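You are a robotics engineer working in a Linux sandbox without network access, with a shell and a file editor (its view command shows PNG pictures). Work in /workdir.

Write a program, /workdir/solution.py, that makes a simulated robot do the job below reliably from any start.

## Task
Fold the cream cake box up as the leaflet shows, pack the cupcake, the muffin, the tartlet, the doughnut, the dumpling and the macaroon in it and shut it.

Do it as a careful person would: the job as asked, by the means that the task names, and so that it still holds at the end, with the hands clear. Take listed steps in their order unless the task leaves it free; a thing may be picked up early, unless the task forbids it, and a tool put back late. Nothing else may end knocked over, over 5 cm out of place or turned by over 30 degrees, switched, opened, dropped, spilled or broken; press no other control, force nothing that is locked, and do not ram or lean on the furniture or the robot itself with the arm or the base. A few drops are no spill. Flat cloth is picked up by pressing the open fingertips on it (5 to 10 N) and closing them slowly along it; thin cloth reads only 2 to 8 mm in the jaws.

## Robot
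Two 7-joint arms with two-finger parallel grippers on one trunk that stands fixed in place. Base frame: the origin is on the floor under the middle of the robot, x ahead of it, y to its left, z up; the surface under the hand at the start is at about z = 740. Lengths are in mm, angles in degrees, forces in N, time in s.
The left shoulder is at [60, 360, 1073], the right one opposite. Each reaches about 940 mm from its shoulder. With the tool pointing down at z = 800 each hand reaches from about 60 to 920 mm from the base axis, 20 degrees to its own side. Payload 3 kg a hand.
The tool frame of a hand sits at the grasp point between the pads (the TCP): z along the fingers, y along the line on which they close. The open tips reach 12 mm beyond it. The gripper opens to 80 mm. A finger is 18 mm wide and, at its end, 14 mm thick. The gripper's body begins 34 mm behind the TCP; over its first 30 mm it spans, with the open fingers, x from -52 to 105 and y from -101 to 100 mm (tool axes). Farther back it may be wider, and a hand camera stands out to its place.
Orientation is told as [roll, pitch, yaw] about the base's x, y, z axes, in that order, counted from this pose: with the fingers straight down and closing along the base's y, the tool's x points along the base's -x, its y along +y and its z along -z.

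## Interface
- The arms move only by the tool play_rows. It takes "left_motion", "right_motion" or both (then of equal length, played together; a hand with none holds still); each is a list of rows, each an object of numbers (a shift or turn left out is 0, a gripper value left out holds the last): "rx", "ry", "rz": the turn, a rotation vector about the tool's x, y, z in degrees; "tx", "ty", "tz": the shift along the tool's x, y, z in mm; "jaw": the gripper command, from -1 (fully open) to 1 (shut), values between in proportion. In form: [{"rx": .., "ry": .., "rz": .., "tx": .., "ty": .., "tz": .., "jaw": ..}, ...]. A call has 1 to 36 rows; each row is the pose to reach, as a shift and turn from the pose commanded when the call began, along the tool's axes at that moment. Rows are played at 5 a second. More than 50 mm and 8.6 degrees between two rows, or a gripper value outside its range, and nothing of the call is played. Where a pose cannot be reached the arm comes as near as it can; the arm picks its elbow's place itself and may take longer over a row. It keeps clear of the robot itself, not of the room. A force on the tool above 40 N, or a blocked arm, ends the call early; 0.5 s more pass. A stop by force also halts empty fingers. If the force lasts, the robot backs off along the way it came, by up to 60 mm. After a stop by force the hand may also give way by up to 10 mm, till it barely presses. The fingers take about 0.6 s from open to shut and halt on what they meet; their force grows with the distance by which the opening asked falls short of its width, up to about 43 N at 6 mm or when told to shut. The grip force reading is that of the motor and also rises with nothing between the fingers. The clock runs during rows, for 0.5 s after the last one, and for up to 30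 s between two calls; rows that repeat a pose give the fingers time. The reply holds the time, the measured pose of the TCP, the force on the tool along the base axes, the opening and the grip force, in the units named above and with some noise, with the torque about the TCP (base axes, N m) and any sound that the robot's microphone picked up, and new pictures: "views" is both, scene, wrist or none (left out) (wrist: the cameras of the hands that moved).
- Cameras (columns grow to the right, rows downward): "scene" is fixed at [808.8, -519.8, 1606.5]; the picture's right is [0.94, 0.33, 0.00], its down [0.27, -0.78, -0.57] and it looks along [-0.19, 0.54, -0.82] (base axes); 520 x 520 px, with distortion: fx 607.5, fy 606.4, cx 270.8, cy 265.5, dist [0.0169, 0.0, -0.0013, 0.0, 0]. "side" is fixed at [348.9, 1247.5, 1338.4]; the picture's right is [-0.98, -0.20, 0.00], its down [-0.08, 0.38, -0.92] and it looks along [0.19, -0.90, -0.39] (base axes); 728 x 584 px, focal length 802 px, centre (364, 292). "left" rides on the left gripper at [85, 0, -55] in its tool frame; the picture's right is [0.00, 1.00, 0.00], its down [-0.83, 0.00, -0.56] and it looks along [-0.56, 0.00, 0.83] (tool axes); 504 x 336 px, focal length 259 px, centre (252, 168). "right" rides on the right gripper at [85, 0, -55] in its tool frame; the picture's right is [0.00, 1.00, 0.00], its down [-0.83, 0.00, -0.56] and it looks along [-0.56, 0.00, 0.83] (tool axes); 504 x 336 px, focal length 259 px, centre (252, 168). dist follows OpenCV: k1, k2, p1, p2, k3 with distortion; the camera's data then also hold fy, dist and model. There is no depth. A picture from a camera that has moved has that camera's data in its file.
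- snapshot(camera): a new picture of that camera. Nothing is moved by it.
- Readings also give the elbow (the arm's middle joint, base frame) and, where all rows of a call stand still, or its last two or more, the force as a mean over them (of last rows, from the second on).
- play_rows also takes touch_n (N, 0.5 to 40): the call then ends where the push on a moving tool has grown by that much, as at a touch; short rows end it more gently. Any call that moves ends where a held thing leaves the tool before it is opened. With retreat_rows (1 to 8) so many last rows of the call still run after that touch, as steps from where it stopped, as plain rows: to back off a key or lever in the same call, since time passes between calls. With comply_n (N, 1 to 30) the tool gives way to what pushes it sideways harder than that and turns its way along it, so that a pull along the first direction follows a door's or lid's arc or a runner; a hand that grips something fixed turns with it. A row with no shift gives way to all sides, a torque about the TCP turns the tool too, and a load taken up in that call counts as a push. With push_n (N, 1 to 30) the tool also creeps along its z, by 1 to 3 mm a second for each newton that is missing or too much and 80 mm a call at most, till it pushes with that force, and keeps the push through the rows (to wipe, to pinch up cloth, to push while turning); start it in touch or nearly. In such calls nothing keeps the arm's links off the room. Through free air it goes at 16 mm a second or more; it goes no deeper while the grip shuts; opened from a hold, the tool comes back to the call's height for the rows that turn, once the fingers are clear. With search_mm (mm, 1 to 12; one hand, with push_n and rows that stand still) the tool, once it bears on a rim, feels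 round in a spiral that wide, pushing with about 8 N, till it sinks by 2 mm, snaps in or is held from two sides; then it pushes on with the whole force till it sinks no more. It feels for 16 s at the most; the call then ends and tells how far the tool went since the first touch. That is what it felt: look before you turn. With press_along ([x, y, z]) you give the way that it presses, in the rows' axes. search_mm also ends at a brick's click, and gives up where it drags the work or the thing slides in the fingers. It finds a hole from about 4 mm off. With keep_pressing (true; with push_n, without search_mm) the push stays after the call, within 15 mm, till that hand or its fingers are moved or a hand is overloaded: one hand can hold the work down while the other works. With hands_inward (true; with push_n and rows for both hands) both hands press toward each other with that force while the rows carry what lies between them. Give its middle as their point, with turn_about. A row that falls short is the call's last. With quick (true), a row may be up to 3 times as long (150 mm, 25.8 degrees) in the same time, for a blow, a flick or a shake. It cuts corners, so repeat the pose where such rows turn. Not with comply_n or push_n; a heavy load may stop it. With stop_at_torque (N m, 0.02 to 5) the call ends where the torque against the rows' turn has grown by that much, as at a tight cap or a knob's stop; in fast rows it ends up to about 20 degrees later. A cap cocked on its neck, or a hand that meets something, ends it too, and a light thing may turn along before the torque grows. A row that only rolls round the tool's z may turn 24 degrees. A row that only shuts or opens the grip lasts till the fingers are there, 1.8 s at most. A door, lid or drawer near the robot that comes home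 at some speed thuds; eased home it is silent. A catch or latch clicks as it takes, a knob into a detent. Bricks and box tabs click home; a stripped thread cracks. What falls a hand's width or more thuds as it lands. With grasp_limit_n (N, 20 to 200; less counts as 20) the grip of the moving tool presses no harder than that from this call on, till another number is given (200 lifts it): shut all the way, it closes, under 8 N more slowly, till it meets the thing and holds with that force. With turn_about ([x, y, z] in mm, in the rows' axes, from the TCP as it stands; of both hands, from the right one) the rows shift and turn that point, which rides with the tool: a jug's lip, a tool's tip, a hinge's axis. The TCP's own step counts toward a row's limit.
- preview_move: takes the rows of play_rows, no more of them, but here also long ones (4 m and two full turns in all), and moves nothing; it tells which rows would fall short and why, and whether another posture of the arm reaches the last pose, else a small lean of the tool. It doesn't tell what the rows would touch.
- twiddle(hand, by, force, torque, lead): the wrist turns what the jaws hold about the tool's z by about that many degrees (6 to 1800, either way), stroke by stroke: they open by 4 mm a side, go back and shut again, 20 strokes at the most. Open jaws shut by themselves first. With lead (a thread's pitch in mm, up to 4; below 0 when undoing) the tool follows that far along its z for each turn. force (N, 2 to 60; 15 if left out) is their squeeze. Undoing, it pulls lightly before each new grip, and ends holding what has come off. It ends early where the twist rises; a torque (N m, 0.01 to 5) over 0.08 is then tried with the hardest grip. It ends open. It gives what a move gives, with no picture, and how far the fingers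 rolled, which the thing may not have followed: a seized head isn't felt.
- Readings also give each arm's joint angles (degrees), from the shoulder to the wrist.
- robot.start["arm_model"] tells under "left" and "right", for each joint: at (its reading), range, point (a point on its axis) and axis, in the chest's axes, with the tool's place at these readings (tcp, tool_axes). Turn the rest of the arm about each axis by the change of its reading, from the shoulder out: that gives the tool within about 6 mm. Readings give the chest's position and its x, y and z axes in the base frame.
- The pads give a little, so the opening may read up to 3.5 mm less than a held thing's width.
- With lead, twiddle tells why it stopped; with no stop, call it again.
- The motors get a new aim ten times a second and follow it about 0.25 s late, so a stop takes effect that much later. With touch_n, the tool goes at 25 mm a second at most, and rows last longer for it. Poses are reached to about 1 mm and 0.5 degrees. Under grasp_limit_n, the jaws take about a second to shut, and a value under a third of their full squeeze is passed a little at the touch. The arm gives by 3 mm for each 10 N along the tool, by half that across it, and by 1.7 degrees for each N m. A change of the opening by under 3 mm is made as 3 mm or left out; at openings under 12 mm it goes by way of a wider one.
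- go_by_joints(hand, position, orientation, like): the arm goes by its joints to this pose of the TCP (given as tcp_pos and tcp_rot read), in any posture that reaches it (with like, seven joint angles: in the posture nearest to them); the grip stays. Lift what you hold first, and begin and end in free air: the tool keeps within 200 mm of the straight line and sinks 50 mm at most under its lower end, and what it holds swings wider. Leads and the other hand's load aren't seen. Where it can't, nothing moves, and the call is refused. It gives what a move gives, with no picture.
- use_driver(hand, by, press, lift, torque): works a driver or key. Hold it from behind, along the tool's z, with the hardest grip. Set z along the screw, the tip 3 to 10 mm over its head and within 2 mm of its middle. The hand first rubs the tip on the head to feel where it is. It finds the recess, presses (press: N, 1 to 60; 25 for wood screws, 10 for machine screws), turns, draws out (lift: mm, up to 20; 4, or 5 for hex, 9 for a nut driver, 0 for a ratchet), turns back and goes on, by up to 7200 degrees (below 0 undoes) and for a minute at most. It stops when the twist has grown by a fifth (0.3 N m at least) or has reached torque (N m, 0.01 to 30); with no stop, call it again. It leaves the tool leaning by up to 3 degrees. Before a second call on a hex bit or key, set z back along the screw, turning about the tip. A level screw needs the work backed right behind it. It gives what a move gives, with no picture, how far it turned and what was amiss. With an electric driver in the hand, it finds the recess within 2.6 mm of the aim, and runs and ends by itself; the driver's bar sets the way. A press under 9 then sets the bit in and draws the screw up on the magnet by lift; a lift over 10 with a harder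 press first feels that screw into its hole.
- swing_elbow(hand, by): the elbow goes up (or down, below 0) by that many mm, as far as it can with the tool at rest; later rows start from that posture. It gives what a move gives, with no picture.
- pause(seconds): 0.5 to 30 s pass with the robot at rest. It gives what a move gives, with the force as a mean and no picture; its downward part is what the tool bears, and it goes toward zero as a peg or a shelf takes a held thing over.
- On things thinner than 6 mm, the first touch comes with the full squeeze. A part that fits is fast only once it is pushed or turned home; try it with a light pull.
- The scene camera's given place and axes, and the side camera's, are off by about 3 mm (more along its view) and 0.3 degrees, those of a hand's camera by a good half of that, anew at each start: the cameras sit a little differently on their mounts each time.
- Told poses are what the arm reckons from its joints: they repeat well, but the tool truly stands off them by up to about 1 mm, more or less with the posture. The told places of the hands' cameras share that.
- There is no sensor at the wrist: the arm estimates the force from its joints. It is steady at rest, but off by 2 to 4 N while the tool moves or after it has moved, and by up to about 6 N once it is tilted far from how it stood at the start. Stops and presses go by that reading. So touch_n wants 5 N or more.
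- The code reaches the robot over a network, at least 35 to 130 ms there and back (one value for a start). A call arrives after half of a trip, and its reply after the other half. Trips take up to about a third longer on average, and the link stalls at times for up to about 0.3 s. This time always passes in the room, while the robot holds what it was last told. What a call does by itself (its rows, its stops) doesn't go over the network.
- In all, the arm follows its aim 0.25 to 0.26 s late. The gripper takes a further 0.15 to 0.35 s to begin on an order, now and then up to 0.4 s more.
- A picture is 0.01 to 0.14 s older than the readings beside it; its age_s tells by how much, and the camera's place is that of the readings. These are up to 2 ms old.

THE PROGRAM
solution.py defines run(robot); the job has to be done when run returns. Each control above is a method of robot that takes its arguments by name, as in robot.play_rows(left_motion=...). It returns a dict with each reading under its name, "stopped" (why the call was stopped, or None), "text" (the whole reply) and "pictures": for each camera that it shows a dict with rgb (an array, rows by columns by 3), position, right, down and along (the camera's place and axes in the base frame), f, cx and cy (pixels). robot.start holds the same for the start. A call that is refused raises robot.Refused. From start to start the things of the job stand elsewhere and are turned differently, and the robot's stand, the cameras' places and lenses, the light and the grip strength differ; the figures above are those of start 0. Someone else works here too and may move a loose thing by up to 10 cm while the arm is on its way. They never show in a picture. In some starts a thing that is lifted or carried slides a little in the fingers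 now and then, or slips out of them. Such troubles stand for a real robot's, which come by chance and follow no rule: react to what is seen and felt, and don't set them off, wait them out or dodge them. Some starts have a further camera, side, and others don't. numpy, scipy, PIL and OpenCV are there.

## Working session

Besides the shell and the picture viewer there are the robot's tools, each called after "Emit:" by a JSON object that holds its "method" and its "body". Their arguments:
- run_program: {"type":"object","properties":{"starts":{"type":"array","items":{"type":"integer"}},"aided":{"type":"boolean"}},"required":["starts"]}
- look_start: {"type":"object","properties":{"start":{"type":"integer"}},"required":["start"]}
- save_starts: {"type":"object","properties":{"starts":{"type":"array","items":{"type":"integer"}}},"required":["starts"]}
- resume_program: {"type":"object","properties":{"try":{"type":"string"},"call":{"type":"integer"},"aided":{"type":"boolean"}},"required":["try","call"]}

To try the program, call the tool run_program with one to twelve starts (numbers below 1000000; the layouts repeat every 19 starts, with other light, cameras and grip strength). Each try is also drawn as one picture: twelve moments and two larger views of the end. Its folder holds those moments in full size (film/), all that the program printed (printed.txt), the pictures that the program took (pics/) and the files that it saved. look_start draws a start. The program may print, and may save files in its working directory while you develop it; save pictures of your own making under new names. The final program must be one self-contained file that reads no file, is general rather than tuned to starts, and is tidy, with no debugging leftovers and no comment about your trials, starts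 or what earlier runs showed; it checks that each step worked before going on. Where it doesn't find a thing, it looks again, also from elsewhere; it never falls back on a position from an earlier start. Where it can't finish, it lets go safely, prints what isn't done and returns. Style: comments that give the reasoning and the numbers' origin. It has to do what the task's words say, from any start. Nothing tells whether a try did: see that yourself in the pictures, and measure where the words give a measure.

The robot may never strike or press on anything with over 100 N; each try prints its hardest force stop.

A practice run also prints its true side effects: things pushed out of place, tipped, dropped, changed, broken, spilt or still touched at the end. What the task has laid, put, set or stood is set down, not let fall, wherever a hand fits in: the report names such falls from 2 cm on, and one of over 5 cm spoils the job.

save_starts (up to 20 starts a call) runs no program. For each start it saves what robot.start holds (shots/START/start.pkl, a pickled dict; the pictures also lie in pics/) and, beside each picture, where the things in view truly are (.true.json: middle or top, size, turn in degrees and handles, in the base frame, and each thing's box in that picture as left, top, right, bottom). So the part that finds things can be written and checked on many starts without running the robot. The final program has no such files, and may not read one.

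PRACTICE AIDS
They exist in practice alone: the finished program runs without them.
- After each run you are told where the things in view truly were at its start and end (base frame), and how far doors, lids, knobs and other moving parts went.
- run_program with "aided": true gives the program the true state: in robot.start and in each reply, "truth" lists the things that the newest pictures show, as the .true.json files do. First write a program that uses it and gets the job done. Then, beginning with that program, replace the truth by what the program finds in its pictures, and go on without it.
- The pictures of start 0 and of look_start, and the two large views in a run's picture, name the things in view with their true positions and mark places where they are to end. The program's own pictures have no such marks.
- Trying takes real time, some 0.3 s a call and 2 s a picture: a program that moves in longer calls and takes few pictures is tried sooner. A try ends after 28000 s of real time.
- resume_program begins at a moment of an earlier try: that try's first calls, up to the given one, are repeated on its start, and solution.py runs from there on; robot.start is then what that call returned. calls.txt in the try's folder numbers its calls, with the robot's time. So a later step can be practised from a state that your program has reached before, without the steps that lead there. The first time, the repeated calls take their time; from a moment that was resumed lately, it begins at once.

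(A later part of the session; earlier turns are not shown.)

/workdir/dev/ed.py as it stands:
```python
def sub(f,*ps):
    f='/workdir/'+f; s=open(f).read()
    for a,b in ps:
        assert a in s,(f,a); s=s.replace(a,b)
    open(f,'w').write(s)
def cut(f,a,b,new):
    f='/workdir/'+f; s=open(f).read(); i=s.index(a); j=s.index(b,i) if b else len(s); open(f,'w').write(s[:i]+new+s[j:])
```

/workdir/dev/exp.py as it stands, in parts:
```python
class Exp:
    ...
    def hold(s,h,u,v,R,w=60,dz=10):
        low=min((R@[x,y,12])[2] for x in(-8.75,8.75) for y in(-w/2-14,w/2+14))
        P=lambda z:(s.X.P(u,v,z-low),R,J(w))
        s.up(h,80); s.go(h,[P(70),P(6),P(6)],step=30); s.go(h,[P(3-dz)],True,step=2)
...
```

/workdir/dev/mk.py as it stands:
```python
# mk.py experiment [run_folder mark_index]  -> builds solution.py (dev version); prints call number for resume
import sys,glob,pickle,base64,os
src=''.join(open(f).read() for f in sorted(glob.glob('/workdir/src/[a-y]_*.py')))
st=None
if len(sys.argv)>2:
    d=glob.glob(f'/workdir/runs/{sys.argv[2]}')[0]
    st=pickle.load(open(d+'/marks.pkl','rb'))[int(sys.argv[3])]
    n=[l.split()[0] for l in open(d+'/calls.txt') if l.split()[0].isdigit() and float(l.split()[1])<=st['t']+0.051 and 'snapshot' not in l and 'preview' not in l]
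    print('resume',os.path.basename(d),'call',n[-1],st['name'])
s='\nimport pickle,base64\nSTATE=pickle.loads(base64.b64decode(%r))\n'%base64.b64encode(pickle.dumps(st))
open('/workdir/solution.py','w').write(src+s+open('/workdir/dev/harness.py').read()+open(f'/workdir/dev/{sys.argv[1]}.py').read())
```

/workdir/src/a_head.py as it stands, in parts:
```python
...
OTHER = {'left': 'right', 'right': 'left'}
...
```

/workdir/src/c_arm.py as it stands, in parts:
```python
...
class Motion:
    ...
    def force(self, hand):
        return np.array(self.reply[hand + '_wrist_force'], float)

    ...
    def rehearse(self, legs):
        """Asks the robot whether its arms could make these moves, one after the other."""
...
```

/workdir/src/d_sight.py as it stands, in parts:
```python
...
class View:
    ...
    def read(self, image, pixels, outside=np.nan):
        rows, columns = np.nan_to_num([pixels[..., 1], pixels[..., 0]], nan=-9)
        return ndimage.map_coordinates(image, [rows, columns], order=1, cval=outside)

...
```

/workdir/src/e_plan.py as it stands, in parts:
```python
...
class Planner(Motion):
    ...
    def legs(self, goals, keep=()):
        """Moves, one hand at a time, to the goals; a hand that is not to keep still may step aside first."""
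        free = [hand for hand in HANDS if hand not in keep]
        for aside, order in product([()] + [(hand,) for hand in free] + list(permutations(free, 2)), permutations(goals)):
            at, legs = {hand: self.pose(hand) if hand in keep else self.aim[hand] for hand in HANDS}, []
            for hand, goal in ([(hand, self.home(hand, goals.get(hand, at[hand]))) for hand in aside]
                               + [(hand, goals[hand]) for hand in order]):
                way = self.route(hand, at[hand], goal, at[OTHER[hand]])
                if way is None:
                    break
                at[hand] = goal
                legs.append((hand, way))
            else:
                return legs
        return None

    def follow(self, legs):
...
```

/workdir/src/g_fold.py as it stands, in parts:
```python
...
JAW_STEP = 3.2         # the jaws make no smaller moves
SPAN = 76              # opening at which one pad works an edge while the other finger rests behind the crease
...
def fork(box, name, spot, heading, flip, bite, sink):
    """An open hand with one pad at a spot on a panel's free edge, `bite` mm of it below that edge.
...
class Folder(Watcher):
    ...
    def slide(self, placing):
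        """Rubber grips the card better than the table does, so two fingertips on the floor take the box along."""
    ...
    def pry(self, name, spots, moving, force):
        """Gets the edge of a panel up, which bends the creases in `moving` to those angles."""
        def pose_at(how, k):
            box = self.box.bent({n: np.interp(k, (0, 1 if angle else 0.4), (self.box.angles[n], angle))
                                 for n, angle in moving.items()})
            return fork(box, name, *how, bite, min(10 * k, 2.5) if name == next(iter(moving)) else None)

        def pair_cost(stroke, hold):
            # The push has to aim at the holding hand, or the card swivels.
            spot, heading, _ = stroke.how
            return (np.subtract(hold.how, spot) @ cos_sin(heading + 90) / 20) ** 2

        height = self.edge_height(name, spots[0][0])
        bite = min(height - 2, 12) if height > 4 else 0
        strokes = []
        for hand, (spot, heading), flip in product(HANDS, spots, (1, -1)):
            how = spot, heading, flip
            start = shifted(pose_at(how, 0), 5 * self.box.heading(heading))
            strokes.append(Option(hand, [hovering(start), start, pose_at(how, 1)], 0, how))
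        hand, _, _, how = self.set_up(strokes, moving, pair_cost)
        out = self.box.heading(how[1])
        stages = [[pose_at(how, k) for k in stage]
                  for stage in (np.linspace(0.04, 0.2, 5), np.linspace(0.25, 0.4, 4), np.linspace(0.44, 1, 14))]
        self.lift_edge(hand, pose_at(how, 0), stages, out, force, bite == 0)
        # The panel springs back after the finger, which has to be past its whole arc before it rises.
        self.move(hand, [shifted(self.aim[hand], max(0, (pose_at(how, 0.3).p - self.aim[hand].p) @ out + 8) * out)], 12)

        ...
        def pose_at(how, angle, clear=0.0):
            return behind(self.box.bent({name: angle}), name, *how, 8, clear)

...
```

```bash
cd /workdir && cat runs/085_start4/log.txt | cut -c1-220; echo; cat runs/085_start15/log.txt | cut -c1-220; echo; sed -n 1,32p runs/085_start0/log.txt | cut -c1-200
```

```text
== 1 fold_side RS
  l 31.6 [-115.6  -61.8   29.2] e [0.2 0.6 0.4] F [-2.1 -0.7 -0.1] w 0.0 23.9 | oF [ 0.  -0.7  0.4]
  l 38.0 [-116.1  -62.1   17.5] e [ 2.6 -1.5 10.7] F [-1.2 -3.5 22.7] w 0.0 23.5 | oF [-0.3 -2.3  1.9]
 confirm v3 [0.4 0.2] 0.2  FOOD ERR [('macaroon', 7)]
  PAIR ('right', 90, 0) [109. -61.  74.] hold ('left', -30, -17) (-120, -60) 1.5 s cpu
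  r 41.3 [109.4 -59.8  14. ] e [-0.   0.2  1.7] F [-1.8 -3.5  3.2] w 75.9 0.0 | oF [-1.  -3.4 22.4]
  r 42.7 [103.2 -60.4  14.3] e [ 1.3 -0.4  0.8] F [ 7.4 -1.8  1.8] w 76.9 2.3 | oF [-1.5 -3.5 22.9]
  r 43.7 [102.7 -60.7  14.3] e [ 3.3 -1.3  1.5] F [11.  -1.9  2. ] w 77.5 4.1 | oF [-5.2 -5.8 23. ]
  l 43.7 [-116.6  -61.9   17.5] e [ 0.  -2.   9.9] F [-5.2 -5.8 23. ] w 0.0 23.4 | oF [11.  -1.9  2. ]
  r 44.4 [102.2 -60.8  14.3] e [ 3.7 -1.6  1.8] F [13.  -1.   1.5] w 77.9 5.2 | oF [-7.4 -6.2 21.9]
  l 44.4 [-116.6  -61.9   17.5] e [-0.8 -2.2  9.7] F [-7.4 -6.2 21.9] w 0.0 23.8 | oF [13.  -1.   1.5]
  r 46.0 [100.2 -61.2  19.5] e [ 3.6 -2.   3.5] F [11.7 -0.2  1.2] w 77.2 4.1 | oF [-7.2 -5.8 21.9]
  r 47.4 [ 96.5 -60.8  24.4] e [ 2.6 -1.6  4.5] F [ 6.3 -3.   5.9] w 75.2 0.0 | oF [-7.1 -6.1 21.8]
  r 48.3 [ 94.6 -60.3  24.5] e [ 3.8 -1.9  5.5] F [11.1 -1.8  7.4] w 74.2 0.0 | oF [-12.8  -7.2  20.6]
  l 48.3 [-116.5  -61.8   17.5] e [-3.7 -2.9  8.8] F [-12.8  -7.2  20.6] w 0.0 23.3 | oF [11.1 -1.8  7.4]
  r 49.1 [ 94.1 -60.2  24.3] e [ 4.1 -2.   5.5] F [11.3 -2.6  7.8] w 74.2 0.1 | oF [-15.7  -7.   21.6]
  l 49.1 [-116.5  -61.8   17.4] e [-4.5 -3.1  8.4] F [-15.7  -7.   21.6] w 0.0 23.1 | oF [11.3 -2.6  7.8]
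  r 52.8 [ 79.6 -57.9  37.6] e [-0.3  0.3  0. ] F [ 0.4 -1.1 -3.1] w 65.3 0.0 | oF [-8.9 -2.3 19.2]
  l 58.1 [-113.9  -60.3   17.4] e [ 5.3  0.2 10.6] F [ 5.7  0.4 20.5] w 0.0 23.2 | oF [-1.3 -1.8  0.1]
  r 58.1 [101.4 -60.4  39.2] e [-0.3 -0.4 -0.2] F [-1.3 -1.8  0.1] w 65.3 0.2 | oF [ 5.7  0.4 20.5]
  r 58.9 [108.6 -60.1  39.2] e [-0.7 -0.1 -0.2] F [-0.5 -1.4  1.1] w 65.3 0.0 | oF [ 5.2  1.  21. ]
  l 60.4 [-114.7  -59.8   25.7] e [-0.8  0.5  0.3] F [-1.8 -0.   0. ] w 0.0 23.0 | oF [-0.1 -2.   0.5]
  TXT ['left hand out of reach, approached as far as the arm can: row 6 (row 6: the arm would meet the other arm; short by 10.0 mm and 2.0 degrees)']
  TXT ['left hand out of reach, approached as far as the arm can: row 3 (row 3: the arm would meet the other arm; short by 21.0 mm and 4.0 degrees)']
  TXT ['left hand out of reach, approached as far as the arm can: row 3 (row 3: the arm would meet the other arm; short by 21.0 mm and 4.0 degrees)']

== 1 slide 
 confirm v3 [0.2 0.1] -0.1 
  r 42.5 [-63.6  49.9  29.8] e [-0.7 -0.7  0. ] F [ 0.  -1.9  0.1] w 70.0 0.0 | oF [-0.   0.1 -2.1]
1 slide  t50 v4:  moved [-41.  34.  -1.] real 57
== 2 fold_side RS
  l 57.3 [-116.4  -62.5   28.4] e [-0.6 -0.1 -0.4] F [ 0.7 -0.4 -2.3] w 0.0 31.0 | oF [-0.3 -2.3  2. ]
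  l 63.7 [-115.8  -62.1   17. ] e [ 3.  -1.3 10.2] F [ 3.1 -0.1 23. ] w 0.0 31.1 | oF [-1.2  0.1  1.5]
 confirm v5 [1.  0.4] 0.1 
  PAIR ('right', 90, 0) [108. -61.  74.] hold ('left', -30, -17) (-120, -60) 1.3 s cpu
  r 67.3 [108.8 -60.3  14.1] e [-0.7 -0.3  1.8] F [-0.2 -2.2  5.5] w 76.0 0.3 | oF [ 3.2 -0.  22.6]
  r 68.7 [103.  -60.8  14.1] e [ 1.1 -0.8  0.5] F [ 5.4 -2.4  2.3] w 76.5 1.2 | oF [ 3.1 -0.2 22.7]
  r 69.8 [102.2 -60.9  14.5] e [ 4.9 -2.   2. ] F [12.6 -2.1  2.6] w 77.2 4.7 | oF [-5.  -3.1 21.9]
  l 69.8 [-117.   -62.2   16.9] e [-1.1 -2.3  8.8] F [-5.  -3.1 21.9] w 0.0 31.1 | oF [12.6 -2.1  2.6]
  r 70.6 [102.  -60.9  14.6] e [ 5.5 -2.2  2.3] F [14.9 -2.6  1.9] w 77.5 6.9 | oF [-8.3 -3.5 22.9]
  l 70.6 [-117.   -62.2   16.9] e [-1.8 -2.5  8.5] F [-8.3 -3.5 22.9] w 0.0 31.7 | oF [14.9 -2.6  1.9]
  r 72.2 [ 99.8 -60.7  19.8] e [ 5.2 -2.   4. ] F [13.9 -0.6  3.6] w 77.0 4.7 | oF [-8.8 -3.2 23.2]
  r 73.6 [ 94.4 -59.8  24.3] e [ 2.6 -1.1  4.7] F [ 6.9 -1.1  8.1] w 75.0 0.1 | oF [-7.4 -3.5 21.6]
  r 74.7 [ 91.4 -59.1  25. ] e [ 3.4 -1.4  6.3] F [ 6.1 -2.4  9.5] w 75.0 0.1 | oF [-13.6  -5.2  18.8]
  l 74.7 [-116.5  -61.9   16.9] e [-4.7 -2.9  7.4] F [-13.6  -5.2  18.8] w 0.0 31.4 | oF [ 6.1 -2.4  9.5]
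  r 75.7 [ 88.1 -57.8  24.5] e [ 4.4 -1.1  6.7] F [ 7.  -3.7  9.8] w 74.8 0.1 | oF [-10.6  -3.1  16.9]
  l 75.7 [-111.7  -60.    16.9] e [-3.7 -1.9  6.2] F [-10.6  -3.1  16.9] w 0.0 31.4 | oF [ 7.  -3.7  9.8]
  TXT ['stopped in row 2 (left hand): the force on the tool passed its limit at 52 N (the readings are from after the stop); the commanded pose is now the measured on
  r 77.3 [ 84.1 -57.   24.9] e [ 4.2 -1.1  8. ] F [-1.1 -3.   2.2] w 76.0 0.1 | oF [ 1.7 -0.  -1.8]
  l 77.3 [-108.1  -57.7   17.2] e [-3.4 -0.4  5.4] F [ 1.7 -0.  -1.8] w 0.0 31.5 | oF [-1.1 -3.   2.2]
  l 78.5 [-108.1  -58.5   24.8] e [-0.  -0.8 -0.4] F [ 1.7 -0.8 -3.1] w 0.0 0.1 | oF [-0.5 -1.5  2. ]
  TXT ['left hand out of reach, approached as far as the arm can: row 1 (row 1: the arm would meet the other arm; short by 6.0 mm and 0.0 degrees)']
  l 79.4 [-108.7  -58.1   43.2] e [ -90.9 -287.3 -191.8] F [ 0.6 -0.1 -2.1] w 0.0 0.1 | oF [0.3 0.1 2.9]
  TXT ['left hand out of reach, approached as far as the arm can: row 1 (row 1: the arm would meet the other arm; short by 31.0 mm and 0.0 degrees)']
  l 80.8 [-108.7  -58.2   43.1] e [ -90.9 -287.4 -191.9] F [ 0.5 -0.3 -2. ] w 80.0 0.1 | oF [ 0.8 -0.   2.9]
  TXT ['left hand out of reach, approached as far as the arm can: row 1 (row 1: the arm would meet the other arm; short by 31.0 mm and 0.0 degrees)']
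  l 81.7 [-108.7  -58.2   43.1] e [ -90.9 -287.4 -191.9] F [ 0.6 -0.2 -2. ] w 80.0 0.1 | oF [0.8 0.1 2.9]

== 1 slide 
 confirm v3 [-0.2  0. ] 0.0 
  l 40.1 [-19.4  55.1  29.9] e [-0.3 -0.2  0.1] F [-0.6  0.4  0.6] w 70.1 0.0 | oF [-0.6 -0.1  1.4]
1 slide  t49 v4:  moved [-14.  35.  -1.] real 54
== 2 fold_side RS
  l 56.0 [-116.1  -62.4   28.5] e [-0.3  0.  -0.3] F [-0.1  0.6  0.9] w 0.0 33.1 | oF [-0.  -1.2  0.5]
  l 62.5 [-115.7  -62.5   17.1] e [ 2.9 -2.1 10.3] F [ 0.8 -0.5 24.8] w 0.0 33.3 | oF [-1.3 -2.  -0.5]
 confirm v5 [0.2 0.1] 0.1 
  PAIR ('right', 90, 0) [109. -60.  74.] hold ('left', -30, -17) (-120, -60) 1.7 s cpu
  r 65.8 [109.3 -59.9  12.7] e [-0.1  0.1  0.4] F [-0.1  0.4  2.8] w 76.2 0.1 | oF [ 0.7 -0.7 24.4]
  r 67.1 [103.4 -60.7  13. ] e [ 1.5 -0.7  0.8] F [7.2 1.2 1.8] w 76.8 3.4 | oF [ 0.3 -0.5 24.6]
  r 68.1 [102.7 -60.8  13.1] e [ 4.3 -1.7  1.9] F [13.1  0.2  1.1] w 77.4 5.7 | oF [-8.6 -1.2 24.8]
  l 68.1 [-116.   -62.3   17.1] e [-0.6 -2.9  9.3] F [-8.6 -1.2 24.8] w 0.0 33.3 | oF [13.1  0.2  1.1]
  r 69.6 [100.8 -61.1  18.1] e [ 4.3 -2.   3.4] F [11.8  0.   3.3] w 76.8 3.0 | oF [-8.2 -1.4 24.5]
  r 70.4 [100.7 -61.1  18.2] e [ 5.4 -2.3  3.8] F [15.4  0.2  2.8] w 76.8 3.0 | oF [-11.   -1.7  25.9]
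  l 70.4 [-116.   -62.3   17.1] e [-1.9 -3.2  8.9] F [-11.   -1.7  25.9] w 0.0 33.9 | oF [15.4  0.2  2.8]
  r 71.7 [ 95.2 -60.5  22.9] e [ 2.7 -1.7  4.7] F [ 7.3 -0.2  7.7] w 75.2 0.0 | oF [-9.9 -1.8 24.6]
  r 72.7 [ 92.3 -59.7  23.1] e [ 3.3 -1.7  5.9] F [ 8.8 -2.2 10.5] w 74.9 0.1 | oF [-15.9  -3.9  23. ]
  l 72.7 [-115.6  -61.9   17. ] e [-4.9 -3.7  7.8] F [-15.9  -3.9  23. ] w 0.0 33.5 | oF [ 8.8 -2.2 10.5]
  r 73.9 [ 91.5 -59.3  23.1] e [ 5.3 -2.   6.6] F [11.2 -1.7 11.7] w 74.6 0.0 | oF [-13.7  -2.2  20.6]
  l 73.9 [-112.4  -60.8   17.2] e [-4.4 -3.3  7.2] F [-13.7  -2.2  20.6] w 0.0 33.7 | oF [11.2 -1.7 11.7]
  r 74.7 [ 89.8 -59.4  23.2] e [ 5.2 -2.5  7.2] F [11.6 -1.6 12.1] w 74.6 0.0 | oF [-16.1  -2.7  21.8]
  l 74.7 [-111.2  -60.4   17.1] e [-4.7 -3.2  6.7] F [-16.1  -2.7  21.8] w 0.0 33.0 | oF [11.6 -1.6 12.1]
  r 78.3 [ 74.2 -57.   34.7] e [-0.3 -0.  -0.2] F [-0.2  1.1  0.2] w 66.2 0.0 | oF [-7.2  0.6 20.3]
  l 83.8 [-114.2  -60.4   17.1] e [ 4.7 -0.2 10.3] F [ 6.2  0.9 21.7] w 0.0 33.4 | oF [-2.3  0.4  0.5]
  r 83.8 [101.3 -60.1  38.9] e [-0.4 -0.1 -0.5] F [-2.3  0.4  0.5] w 66.2 0.0 | oF [ 6.2  0.9 21.7]
  r 84.6 [108.9 -60.4  39.3] e [-0.4 -0.4 -0.1] F [-1.3  0.7  0.3] w 66.2 0.1 | oF [ 6.   0.6 22.1]
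  l 86.1 [-114.8  -60.3   25.4] e [-0.6  0.1  0.3] F [ 1.5 -0.2 -0.4] w 0.0 33.6 | oF [-1.3  0.6  0.2]
2 fold_side RS t96 v6:  moved [-4.  0.  0.] real 109
== 3 fold_side RS
  l 101.6 [-116.1   -2.5   28.9] e [-0.3 -0.1  0.1] F [-0.1  1.2  3. ] w 0.0 33.1 | oF [-0.5  0.1  0.9]
  l 108.3 [-116.1   -1.9   16.8] e [ 2.6 -1.2 10. ] F [ 0.8  0.2 25. ] w 0.0 33.6 | oF [-0.8 -0.2  0.7]
```

```bash
cd /workdir && ls dev/src_ctx6 && grep -n "def " dev/src_ctx6/*fold*.py && sed -n '/^def fork/,/^def tongs/p;/def lean_in/,/def push_over/p;/def fold_side/,/def fold_ear/p' dev/src_ctx6/*fold*.py; ls runs | tail -32 | tr '\n' ' '
```

```text
a_head.py
b_box.py
c_arm.py
d_sight.py
e_plan.py
f_fold.py
8:def overbend(rest):
13:def fork(box, name, spot, heading, flip, bite, sink):
31:def tongs(box, name, along, flip, bite, sink, squeeze=0.0):
49:def scoop(box, name, along, pitch, bite):
60:    def __init__(self, robot):
64:    def holds(self, moving):
77:    def let_go(self):
83:    def press(self, hold):
91:    def set_up(self, strokes, moving, pair_cost, holds=None):
112:    def lean_in(self, hand, out, wanted):
122:    def lift_edge(self, hand, first, stages, out, force, grounded):
143:    def pry(self, name, spots, moving, force):
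145:        def pose_at(how, k, bite):
150:        def bite_at(spot):
160:        def pair_cost(stroke, hold):
173:    def ear_pose(self, name, R, angle, clear=0.0):
184:    def fold_ear(self, name):
def fork(box, name, spot, heading, flip, bite, sink):
    """An open hand with one pad at a spot on a panel's free edge, `bite` mm of it below that edge.

    The other fingertip stays at its place behind the crease, `sink` mm deep, and keeps the card down
    there. With no sink it rides in the air instead.
    """
    reach = SPAN + FINGER / 2
    edge = box.place(name, [spot], 0)[0]
    line = edge - box.place(PANELS[name].parent, [spot - reach * np.array(cos_sin(heading))], CARD - (sink or 0))[0]
    roll = np.degrees(np.arcsin(unit(line)[2]) - np.arcsin(bite / np.linalg.norm(line)))
    c, s = cos_sin(-3 if sink is None else min(roll, 14))
    out = unit(line * [1, 1, 0])
    across, down = c * out + s * UP, s * out - c * UP
    opening = SPAN if sink is None else SPAN - JAW_STEP * round((reach - line @ across) / JAW_STEP)
    R = np.column_stack([np.cross(flip * across, down), flip * across, down])
    return Pose(edge + (bite - TIP) * down - opening / 2 * across, R, opening)


def tongs(box, name, along, flip, bite, sink, squeeze=0.0):
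    def lean_in(self, hand, out, wanted):
        """Both arms are springy, so they lean toward each other until the force is there."""
        for _ in range(3):
            missing = wanted - self.force(hand) @ out
            if missing < 1.5:
                break
            pushes = {hand: -missing * out, OTHER[hand]: missing * out}
            self.play({h: [shifted(self.aim[h], self.arms[h].give(self.aim[h].p, f) + 0.1 * f)]
                       for h, f in pushes.items()}, 2.5)

    def lift_edge(self, hand, first, stages, out, force, grounded):
        """Presses a pad against an edge and takes it up by friction, for as long as the edge stays on."""
        holder, pinned = OTHER[hand], self.aim[OTHER[hand]]
        beside = shifted(first, 5 * out)
        self.move(hand, [shifted(beside, z * UP) for z in (30, 12, 5, 3, 1.5, 0) + (-1,) * grounded])
        # Where the table has stopped the hand, that height is the true one.
        level = UP * (self.pose(hand).p[2] - beside.p[2] - 0.5) * grounded
        bias = self.force(hand) @ out
        self.move(hand, [shifted(first, level - 2.5 * out)], 2)
        for way in stages:
            self.lean_in(hand, out, force + bias)
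            offset = self.aim[hand].p - first.p
            self.move(hand, [shifted(pose, offset) for pose in way[:7]])
            self.debug(hand)
            if way[7:]: self.move(hand, [shifted(pose, offset) for pose in way[7:]]); self.debug(hand)
            first = way[-1]
            if self.force(hand) @ out - bias < force / 3 - 1:
                break
        self.wait(2)
        self.play({holder: [pinned], hand: [shifted(first, 12 * out)]}, 4)

    def pry(self, name, spots, moving, force):
        """Gets the edge of a panel up, which bends the creases in `moving` to those angles."""
        def pose_at(how, k, bite):
            box = self.box.bent({n: np.interp(k, (0, 1 if angle else 0.4), (self.box.angles[n], angle))
                                 for n, angle in moving.items()})
            return fork(box, name, *how, bite, min(10 * k, 2.5) if name == next(iter(moving)) else None)

        def bite_at(spot):
            height = self.box.place(name, [spot], 0)[0, 2] - TABLE
            return min(height - 1, 12) if height > 3 else 0

        strokes = []
        for hand, (spot, heading), flip in product(HANDS, spots, (1, -1)):
            how = spot, heading, flip
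            start = shifted(pose_at(how, 0, bite_at(spot)), 5 * self.box.heading(heading))
            strokes.append(Option(hand, [shifted(start, HOVER * UP), start, pose_at(how, 1, bite_at(spot))], 0, how))

        def pair_cost(stroke, hold):
            # The push has to aim at the holding hand, or the card swivels.
            return (np.cross(self.box.heading(stroke.how[1]), hold.poses[0].p - stroke.poses[1].p)[2] / 20) ** 2

        hand, poses, _, how = self.set_up(strokes, moving, pair_cost)
        self.see(hand)
        bite = bite_at(how[0])
        stages = [[pose_at(how, k, bite) for k in stage]
                  for stage in (np.linspace(0.04, 0.2, 5), np.linspace(0.25, 0.4, 4), np.linspace(0.44, 1, 14))]
        self.lift_edge(hand, pose_at(how, 0, bite), stages, self.box.heading(how[1]), force, bite == 0)
        self.move(hand, [at_height(poses[0], max(poses[0].p[2], self.aim[hand].p[2]))])
        self.debug(hand)

    def ear_pose(self, name, R, angle, clear=0.0):
        """Shut fingertips low against an ear's outer face, 38 mm from its crease."""
        middle, out, inward = self.box.crease(name)
        c, s = cos_sin(angle)
        inward = unit(inward * [1, 1, 0])
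        ray, face = c * out + s * inward, s * out - c * inward
        u, v, _ = self.box.local(middle)
        corners = np.array(list(product((-HALF_FINGER, HALF_FINGER), (-FINGER, FINGER), (0,)))) @ R.T
        point = self.box.point(np.sign(u) * 101, v, np.interp(angle, (25, 100, 145), (7, 26, 17))) + 38 * ray + ((corners @ face).max() + CARD / 2 + clear) * face
        return Pose(point - TIP * R[:, 2] - corners[:, 2].min() * UP, R, 0)

    def fold_ear(self, name):
        peak = overbend(86)
        inward = unit(self.box.crease(name)[2] * [1, 1, 0])
        strokes = []
        for hand, yaw, lean in product(HANDS, range(0, 360, 30), (6, 12, 18)):
            # The tips lead: a push higher up would tip the side inward and dig the ear's end into the card.
            R = turn(np.cross(inward, UP), lean) @ upright(self.box.yaw + yaw)
            start = self.ear_pose(name, R, 0, 14)
            poses = [at_height(start, TABLE + HOVER + TIP), start, self.ear_pose(name, R, 70), self.ear_pose(name, R, peak)]
            strokes.append(Option(hand, poses, abs(lean - 14) / 8 + 3 * abs(R[:, 1] @ inward), R))
        stroke = self.set_up(strokes, {name: peak}, lambda a, b: np.linalg.norm(a.poses[1].p - b.poses[0].p) / 300)
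        hand, R = stroke.hand, stroke.how
        self.see(hand)
        self.move(hand, [self.ear_pose(name, R, 0, 14)], 20)
        self.move(hand, [self.ear_pose(name, R, a) for a in np.linspace(0, 75, 7)], 14)
        self.see(hand)
        self.move(hand, [self.ear_pose(name, R, a) for a in np.linspace(85, 105, 3)], 14)
        self.see(hand)
        self.move(hand, [self.ear_pose(name, R, a) for a in np.linspace(115, peak, 3)], 14)
        back = self.ear_pose(name, R, 70, 4)
        way = [self.ear_pose(name, R, 105), back, at_height(back, TABLE + HOVER + TIP)]
        self.see(hand)
        self.wait(4)
        self.move(hand, way, 20)
        self.see(hand)
058_start0 059_start1 059_start2 059_start4 060_start0 061_start0 062_start0 063_start0 064_start0 065_start0 066_start0 067_start0 068_start0 069_start0 070_start0 071_start0 072_start0 073_start0 074_start0 075_start0 076_start0 077_start0 078_start0 079_start0 080_start0 081_start0 082_start0 083_start0 084_start10 085_start0 085_start15 085_start4 
```

```bash
cd /workdir && ls runs | sed -n 26,70p | tr '\n' ' '; for r in 059_start4 059_start1; do echo; echo == $r; head -30 runs/$r/printed.txt | cut -c1-230; done
```

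```text
027_start4 028_start4 029_start4 030_start0 031_start0 032_start0 033_start0 034_start0 035_start0 036_start0 037_start0 038_start0 039_start0 040_start0 041_start0 042_start0 043_start0 044_start0 045_start0 046_start0 047_start0 048_start0 049_start0 050_start0 051_start0 052_start0 053_start0 054_start0 055_start0 056_start0 057_start0 058_start0 059_start1 059_start2 059_start4 060_start0 061_start0 062_start0 063_start0 064_start0 065_start0 066_start0 067_start0 068_start0 069_start0 
== 059_start4
   SEE scene {} [[584.0, 150.0, 741.0], 0.0, 0] 10
  PAIR ('left', -90, 0) [-18, -1] hold ('right', 120, -17) (80, -52) 2.9 s
== left side z0 1.1 F 2.2 17.0
8.7 10.5 [17.3 -0.3] 742.0 
13.3 16.7 [15.3 -0.5] 742.0 
22.4 29.7 [16.7  4.2] 741.0 
  TXT ['left hand out of reach, approached as far as the arm can: row 4 (row 4: the arm would meet the other arm; short by 5.0 mm and 0.
a pose was out of reach
  PAIR ('right', 90, 0) [-52, -1] hold ('left', -60, -17) (-80, 18) 1.8 s
== right side z0 0.7 F 0.5 15.4
7.9 9.4 [13.7 -1.9] 741.0 
12.0 15.4 [14.2 -3. ] 741.0 
20.6 27.4 [14.9 -0.2] 741.0 
30.7 14.6 [-0.1 -0.7] 741.0 
rest 14.6
  PAIR ('right', 180, 0) [0, 1] hold ('left', -90, -17) (0, 138) 2.2 s
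== front wall z0 1.0 F 2.3 12.6
20.5 7.2 [10.5 -2.1] 741.0 [5.9, 5.1]
39.1 13.8 [10.   0.2] 741.0 [12.3, 11.0]
50.9 -0.6 [ 3.5 -2.3] 742.0 [-0.5, -0.2]
62.9 -0.6 [ 2.2 -1.8] 742.0 [-0.5, -0.2]
rest -0.6
  PAIR ('left', -180, 0) [52, -1] hold ('right', 180, 0) (-55, -52) 1.0 s
== back wall z0 1.4 F 0.1 5.3
6.8 0.3 [ 4.5 -0.9] 741.0 [1.0, 0.0]
12.0 0.3 [4.8 0.7] 741.0 [1.8, 0.0]
22.0 0.3 [4.8 0.6] 741.0 [3.3, 0.0]
41.7 0.3 [3.6 0. ] 741.0 [6.3, 0.0]
81.6 0.3 [1.9 0. ] 741.0 [11.8, 1.5]
  TXT ['stopped in row 2 (right hand): the force on the tool passed its limit at 40 N (the readings are from after the stop); the comman

== 059_start1
   SEE scene {} [[552.0, 118.0, 741.0], -9.0, 0] 10
  PAIR ('left', -90, 0) [52, -1] hold ('right', -30, 35) (80, -18) 2.9 s
== left side z0 0.6 F 2.3 18.6
8.2 9.7 [16.1 -1.3] 741.0 
12.4 15.4 [15.9 -2.4] 741.0 
21.4 28.4 [15.2  1.7] 741.0 
36.4 55.1 [9.3 4.4] 741.0 
rest 23.8
  TXT ['right hand out of reach, approached as far as the arm can: row 16 (row 16: the arm would meet the other arm; short by 4.0 mm and
a pose was out of reach
  PAIR ('right', 0, 0) [0, -1] hold ('left', 60, 35) (0, 100) 2.6 s
== front wall z0 0.4 F 2.2 12.6
18.7 3.5 [ 9.5 -2.8] 745.0 [2.0, 1.6]
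37.0 12.7 [6.6 0.6] 742.0 [10.7, 9.5]
49.4 -0.0 [ 1.2 -0.2] 742.0 [-0.4, -0.1]
61.6 -0.0 [0.5 1.1] 742.0 [-0.4, -0.1]
rest -0.0
  PAIR ('left', 0, 0) [-52, 1] hold ('right', 0, 20) (55, -52) 0.8 s
== back wall z0 0.6 F 0.6 5.0
4.3 0.1 [ 5.6 -1. ] 741.0 [0.6, -0.0]
9.9 0.1 [ 4.2 -2.6] 741.0 [1.4, -0.0]
19.9 0.1 [ 3.2 -1.8] 741.0 [2.9, -0.0]
40.3 0.1 [3.9 0.1] 741.0 [5.8, 0.0]
80.3 0.1 [-0.4 -1.9] 741.0 [-0.0, 0.8]
119.9 0.1 [ 0.5 -0.6] 741.0 [-0.0, 0.8]
rest 0.0
real 131.41773653030396 00:15:08
```

```bash
cd /workdir && grep -l "z0" dev/x*.py; ls runs/059_start1; f=$(grep -l "z0" dev/x*.py | sort -V | tail -1); echo $f; cat $f; sed -n '/def pad_at/,/^def /p;/def pad_pose/,/def [a-z]/p' dev/src_ctx4/*fold*.py | head -40
```

```text
dev/x10.py
calls.txt
film
film.png
joints.pkl
pics
printed.txt
solution.py
dev/x10.py
def run(robot):
    d=Dev(robot); d.see(); d.quiet=True
    def face0(rho,r,z,along,flip):
        m,out,_=d.box0.crease(name); p=m+along*np.cross(UP,out)+r*out+(z-CARD/2)*UP
        c,s=cos_sin(rho); o,zz=c*out-s*UP,-(c*UP+s*out)
        y=flip*o; R=np.column_stack([np.cross(y,zz),y,zz]); return Pose(p-TIP*zz-38*o,R,76)
    for name,L,N1,G in(('left side',42,15,((2,3.5,5,6.5,8),(9.5,11,12.5),(14,16,18,20),(23,26,29,32))),('right side',42,15,((2,3.5,5,6.5,8),(9.5,11,12.5),(14,16,18,20),(23,26,29,32))),
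                       ('front wall',89.5,11,((2,5,9,14,20),(26,32,38),(44,50),(56,62))),('back wall',221.5,5,((2,5),(10,),(20,),(30,40),(60,80),(100,120)))):
      try:
        d.see(); d.box0=d.box; m,out,_=d.box.crease(name); ac=np.cross(UP,out)
        s=d.set_up([Option(h,[face0(2,L+5,HOVER,a,f),face0(2,L,0,a,f),face0(-11,L-20,30,a,f)],0,(a,f)) for h,a,f in product(HANDS,(-20,0,20) if L==89.5 else (-52,-18,18,52),(1,-1))],{name:30},
         lambda a,b:abs((b.poses[0].p-d.box.origin)@out+55)/30+abs((b.poses[0].p-a.poses[0].p)@ac)/10); h=s.hand; o=OTHER[h]
        face=lambda *a:face0(*a,*s.how)
        d.see(h); d.box0=d.box
        d.play({h:[face(2,L+4,z) for z in(30,12,5,3,1.5,0,-1)]})
        z0=d.pose(h).p[2]-face(2,L,0).p[2]; F0=d.force(h)@out
        d.move(h,[face(2,L-2.5,z0-0.5)],2); pinned=d.aim[o]
        for _ in range(3):
            miss=N1-(d.force(h)@out-F0)
            if miss<1.5: break
            d.play({k:[shifted(d.aim[k],d.arms[k].give(d.aim[k].p,f)+0.1*f)] for k,f in((h,-miss*out),(o,miss*out))},2.5)
        lean=d.aim[h].p-face(2,L,0).p
        print('==',name,'z0',round(z0,1),'F',round(F0,1),round(d.force(h)@out,1))
        for zs in G:
            way=[]
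            for z in zs:
                rho=-np.clip(np.degrees((z-CARD-1.5)/90),-2,11 if L<76 else -2)
                way.append(shifted(face(rho,np.sqrt(L*L-z*z),z),lean*(1 if L<100 else max(0,1-z/100))))
            d.move(h,way); d.see(); t=d.see(h)
            P=d.pose(h); e=P.p+P.R@[0,s.how[1]*P.w/2,TIP]; a=d.box.angles[name]
            print(round(e[2]-TABLE,1),a,np.array([d.force(h)@out,d.force(h)[2]]),t['']['centre'][2],[d.box.angles[k] for k in (('wall top','inner wall') if L<100 else ('lid','lid flap'))] if L>50 else '')
        d.move(h,[face(2,L+6,z0+z)],8); d.see(h); print('rest',d.box.angles[name]); d.move(h,[face(2,L+6,max(z,HOVER))])
      except Setback as e:
        print(e); d.let_go()
    print('real',time.time()-d.t0,time.strftime('%X',time.gmtime(d.t0)))
```

```bash
cd /workdir && grep -n "def " runs/037_start0/solution.py | sed -n '28,80p' | tr '\n' ' ' | cut -c1-1500; echo; grep -n -i -A14 "front" runs/037_start0/printed.txt | tail -32 | cut -c1-210
```

```text
223:    def solve(self, poses, joints): 249:    def give(self, p, force): 255:def arm_gap(a, b): 265:    def __init__(self, robot): 271:    def pose(self, hand): 275:    def force(self, hand): 278:    def solve(self, hand, poses): 281:    def rows(self, hand, way, step): 296:    def play(self, rows, **options): 318:    def move(self, hand, way, step=45, **options): 321:    def wait(self, seconds): 332:def upright(yaw, pitch=0): 337:def tip_at(point, R, opening, across=0.0): 343:def at_height(pose, z): 347:def crossing(a, b): 356:    def __init__(self, robot): 361:    def standing(self, boxes=None): 365:    def effort(self, hand, pose): 369:    def in_reach(self, options): 382:    def clear_of_things(self, options): 390:    def pair(self, strokes, holds, pair_cost, walls): 417:    def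 margins(self, hand, poses): 427:    def route(self, hand, goal): 445:    def home(self, hand): 450:    def travel(self, hand, goal, make_room=True): 460:    def park(self, hand, like=None): 475:def overbend(rest): 483:    def __init__(self, box, name, length, along, flip, pitch): 488:    def ray(self, angle): 492:    def pad(self, point, roll=0.0, opening=SPAN): 497:    def at(self, r, z, roll=0.0, opening=SPAN): 501:    def riding(self, angle): 506:    def rising(self, angle): 511:    def __init__(self, robot): 515:    def holds(self, moving): 528:    def let_go(self): 534:    def pin(self, hold, then): 549:    def set_up(self, strokes, moving, pair_cost): 561:    def lift_edge(self, hand, edge)

28-  l 237.4 [ 58.2 231.1  16.7] e [ 5.1 -1.5 13.9] F [-4.6 -0.5 31.8] T [ 2. -3. -1.] w 0.0 | oF [-1.  -0.8  0.7]
29-   SEE right {'left side': 72.7} [[575.0, 116.0, 742.0], -1.0, 0] 10
30-   SEE right {'left back ear': 73.4, 'left side': 84.9} [[575.0, 116.0, 742.0], -1.0, 0] 10
31-   SEE right {'left back ear': 110.4, 'left side': 87.9} [[575.0, 116.0, 742.0], -1.0, 0] 10
32-   SEE right {'left back ear': 146.5, 'left side': 77.5} [[575.0, 116.0, 742.0], -1.0, 0] 10
--
49:   SEE right {'front wall': -0.8} [[573.0, 116.0, 742.0], -1.0, 0] 10
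50-   SEE right {} [[573.0, 116.0, 742.0], -1.0, 0] 10
51-  r 281.3 [ -20.  -133.2   13.5] e [0.  0.2 1.8] F [-0.7  0.6  6.4] T [ 2. -0.  1.] w 76.5 | oF [-3.5 -2.6 30.3]
52-  r 282.6 [ -19.8 -128.5   13.8] e [ 0.2 -2.1  0.3] F [-1.3 -7.4  4.1] T [ 1. -0. -0.] w 76.8 | oF [-3.3 -2.2 30.2]
53-  r 284.0 [ -19.6 -127.6   14.2] e [ 0.8 -8.5 -1. ] F [ -3.5 -20.    3.9] T [-0. -2. -1.] w 78.4 | oF [-1.3 14.3 28.5]
54-  l 284.0 [ 60.6 230.2  16.9] e [ 6.6  6.4 14.5] F [-1.3 14.3 28.5] T [ 3. -4.  0.] w 0.0 | oF [ -3.5 -20.    3.9]
55-  l 286.1 [ 60.6 230.4  16.9] e [ 5.6 -2.2 14.1] F [-3.7 -2.1 30.1] T [ 1. -4.  1.] w 0.0 | oF [ 1.2 -2.   0.9]
56-   SEE right {'wall top': 3.2} [[572.0, 116.0, 742.0], -2.0, 0] 10
57-   SEE right {} [[572.0, 116.0, 742.0], -2.0, 0] 10
58-  r 290.1 [ -19.9 -133.3   13.3] e [0.1 0.1 1.6] F [ 0.9 -1.6  6.3] T [1. 1. 0.] w 76.5 | oF [-3.6 -2.3 30.2]
59-  r 291.5 [ -20.2 -128.6   13.4] e [-0.2 -2.2  0.1] F [ 0.7 -7.3  3.8] T [ 4. -2. -0.] w 76.8 | oF [-3.5 -2.  30.2]
60-  r 292.8 [ -20.1 -127.    14. ] e [ 0.4 -7.9 -1.1] F [ -2.4 -21.3   3. ] T [ 2. -1. -0.] w 78.4 | oF [-1.3 14.  28.6]
61-  l 292.8 [ 57.6 231.2  16.9] e [ 6.5  6.6 14.5] F [-1.3 14.  28.6] T [ 3. -4.  0.] w 0.0 | oF [ -2.4 -21.3   3. ]
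62-  l 295.0 [ 57.6 231.4  16.9] e [ 5.6 -2.1 14.1] F [-4.4 -1.  30.7] T [ 1. -4.  1.] w 0.0 | oF [-0.7 -2.4  1.8]
63:   SEE right {'inner wall': 12.3, 'wall top': 22.2, 'front wall': 31.1} [[572.0, 116.0, 742.0], -2.0, 0] 10
64:   SEE right {'inner wall': 1.2, 'wall top': 7.8, 'front wall': 10.8} [[572.0, 116.0, 742.0], -2.0, 0] 10
65-  r 299.0 [ -20.5 -132.9   13.9] e [-0.5  0.5  2.2] F [-0.5 -0.4  6.8] T [ 3. -1.  0.] w 76.5 | oF [-4.5 -0.6 30.7]
66-  r 300.3 [ -20.  -127.    14.7] e [ 0.  -0.6  0.8] F [ 0.2 -4.8  3.9] T [ 4. -2.  1.] w 76.5 | oF [-4.6 -0.6 30.5]
67-  r 301.5 [ -19.8 -126.6   14.7] e [ 0.2 -3.2  0.8] F [-0.4 -9.1  4.4] T [ 4. -2.  2.] w 77.1 | oF [-4.5 -0.1 30.7]
68-  r 302.8 [ -19.6 -125.    14.8] e [ 0.8 -7.9 -0.6] F [ -4.1 -21.2   6. ] T [ 3. -1. -0.] w 78.7 | oF [-1.  15.2 28.3]
69-  l 302.8 [ 57.7 231.8  16.9] e [ 6.6  5.9 14.5] F [-1.  15.2 28.3] T [ 2. -4.  1.] w 0.0 | oF [ -4.1 -21.2   6. ]
70-  r 305.0 [-20.9 -93.5  77.4] e [-0.9 -1.1 -0.8] F [-0.9 -4.6  1.8] T [ 1. -1. -0.] w 76.8 | oF [-1.1  0.4 29.5]
71-  l 305.0 [ 57.8 231.7  16.9] e [ 5.8 -1.9 14.1] F [-1.1  0.4 29.5] T [ 1. -4.  2.] w 0.0 | oF [-0.9 -4.6  1.8]
72:   SEE right {'inner wall': 8.2, 'wall top': 17.8, 'front wall': 34.5} [[571.0, 117.0, 746.0], -2.0, 4] 10
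73:   SEE right {'inner wall': 1.2, 'wall top': 7.9, 'front wall': 12.5} [[571.0, 117.0, 742.0], -2.0, 0] 10
74:# front break 307.0 real 303
```

```bash
cd /workdir; python3 - <<'E'
exec(open('dev/ed.py').read())
sub('src/g_fold.py',
 ("""    The other fingertip stays at its place behind the crease, `sink` mm deep, and keeps the card down
    there. With no sink it rides in the air instead.""",
  """    The other fingertip keeps the card down behind the crease, `sink` mm deep; while it presses, the
    jaws close so that it needn't slide. With no sink it rides in the air instead."""),
 ("opening = SPAN if sink is None else SPAN - JAW_STEP * round((reach - line @ across) / JAW_STEP)",
  "opening = SPAN - JAW_STEP * round((reach - line @ across) / JAW_STEP) * ((sink or 0) > 0)"),
 ("min(roll, 14))","min(roll, 14 if bite else 11))"),
 ("            pushes = {hand: -missing * out, OTHER[hand]: missing * out}\n",
  "            grip = 0.45 * self.force(OTHER[hand])[2] + self.force(OTHER[hand]) @ out      # left before the holder slides\n"
  "            pushes = {hand: -missing * out, OTHER[hand]: np.clip(grip, 0, missing) * out}\n"),
 ("            return fork(box, name, *how, bite, min(10 * k, 2.5) if name == next(iter(moving)) else None)\n",
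  "            # A finger that pressed the card on the table would rob a pad with no bite of its slight hold.\n"
  "            sink = min(10 * k, 2.5) if bite else -2\n"
  "            return fork(box, name, *how, bite, sink if name == next(iter(moving)) else None)\n"),
 ("""        stages = [[pose_at(how, k) for k in stage]
                  for stage in (np.linspace(0.04, 0.2, 5), np.linspace(0.25, 0.4, 4), np.linspace(0.44, 1, 14))]
""","""        # With no bite a loaded edge creeps off the pad in a few seconds, so there is no time to feel for the force.
        hurry = bite == 0 and force > 10
        way = [pose_at(how, k) for k in np.linspace(0, 1, 14 if hurry else 24)[1:]]
        stages = [way] if hurry else [way[:5], way[5:9], way[9:]]
"""))
sub('src/e_plan.py',
 ("""            else:
                return legs
""","""            else:
                if self.rehearse(legs):
                    return legs
"""))
E
python3 dev/mk.py y1
```

```text
(no output)
```

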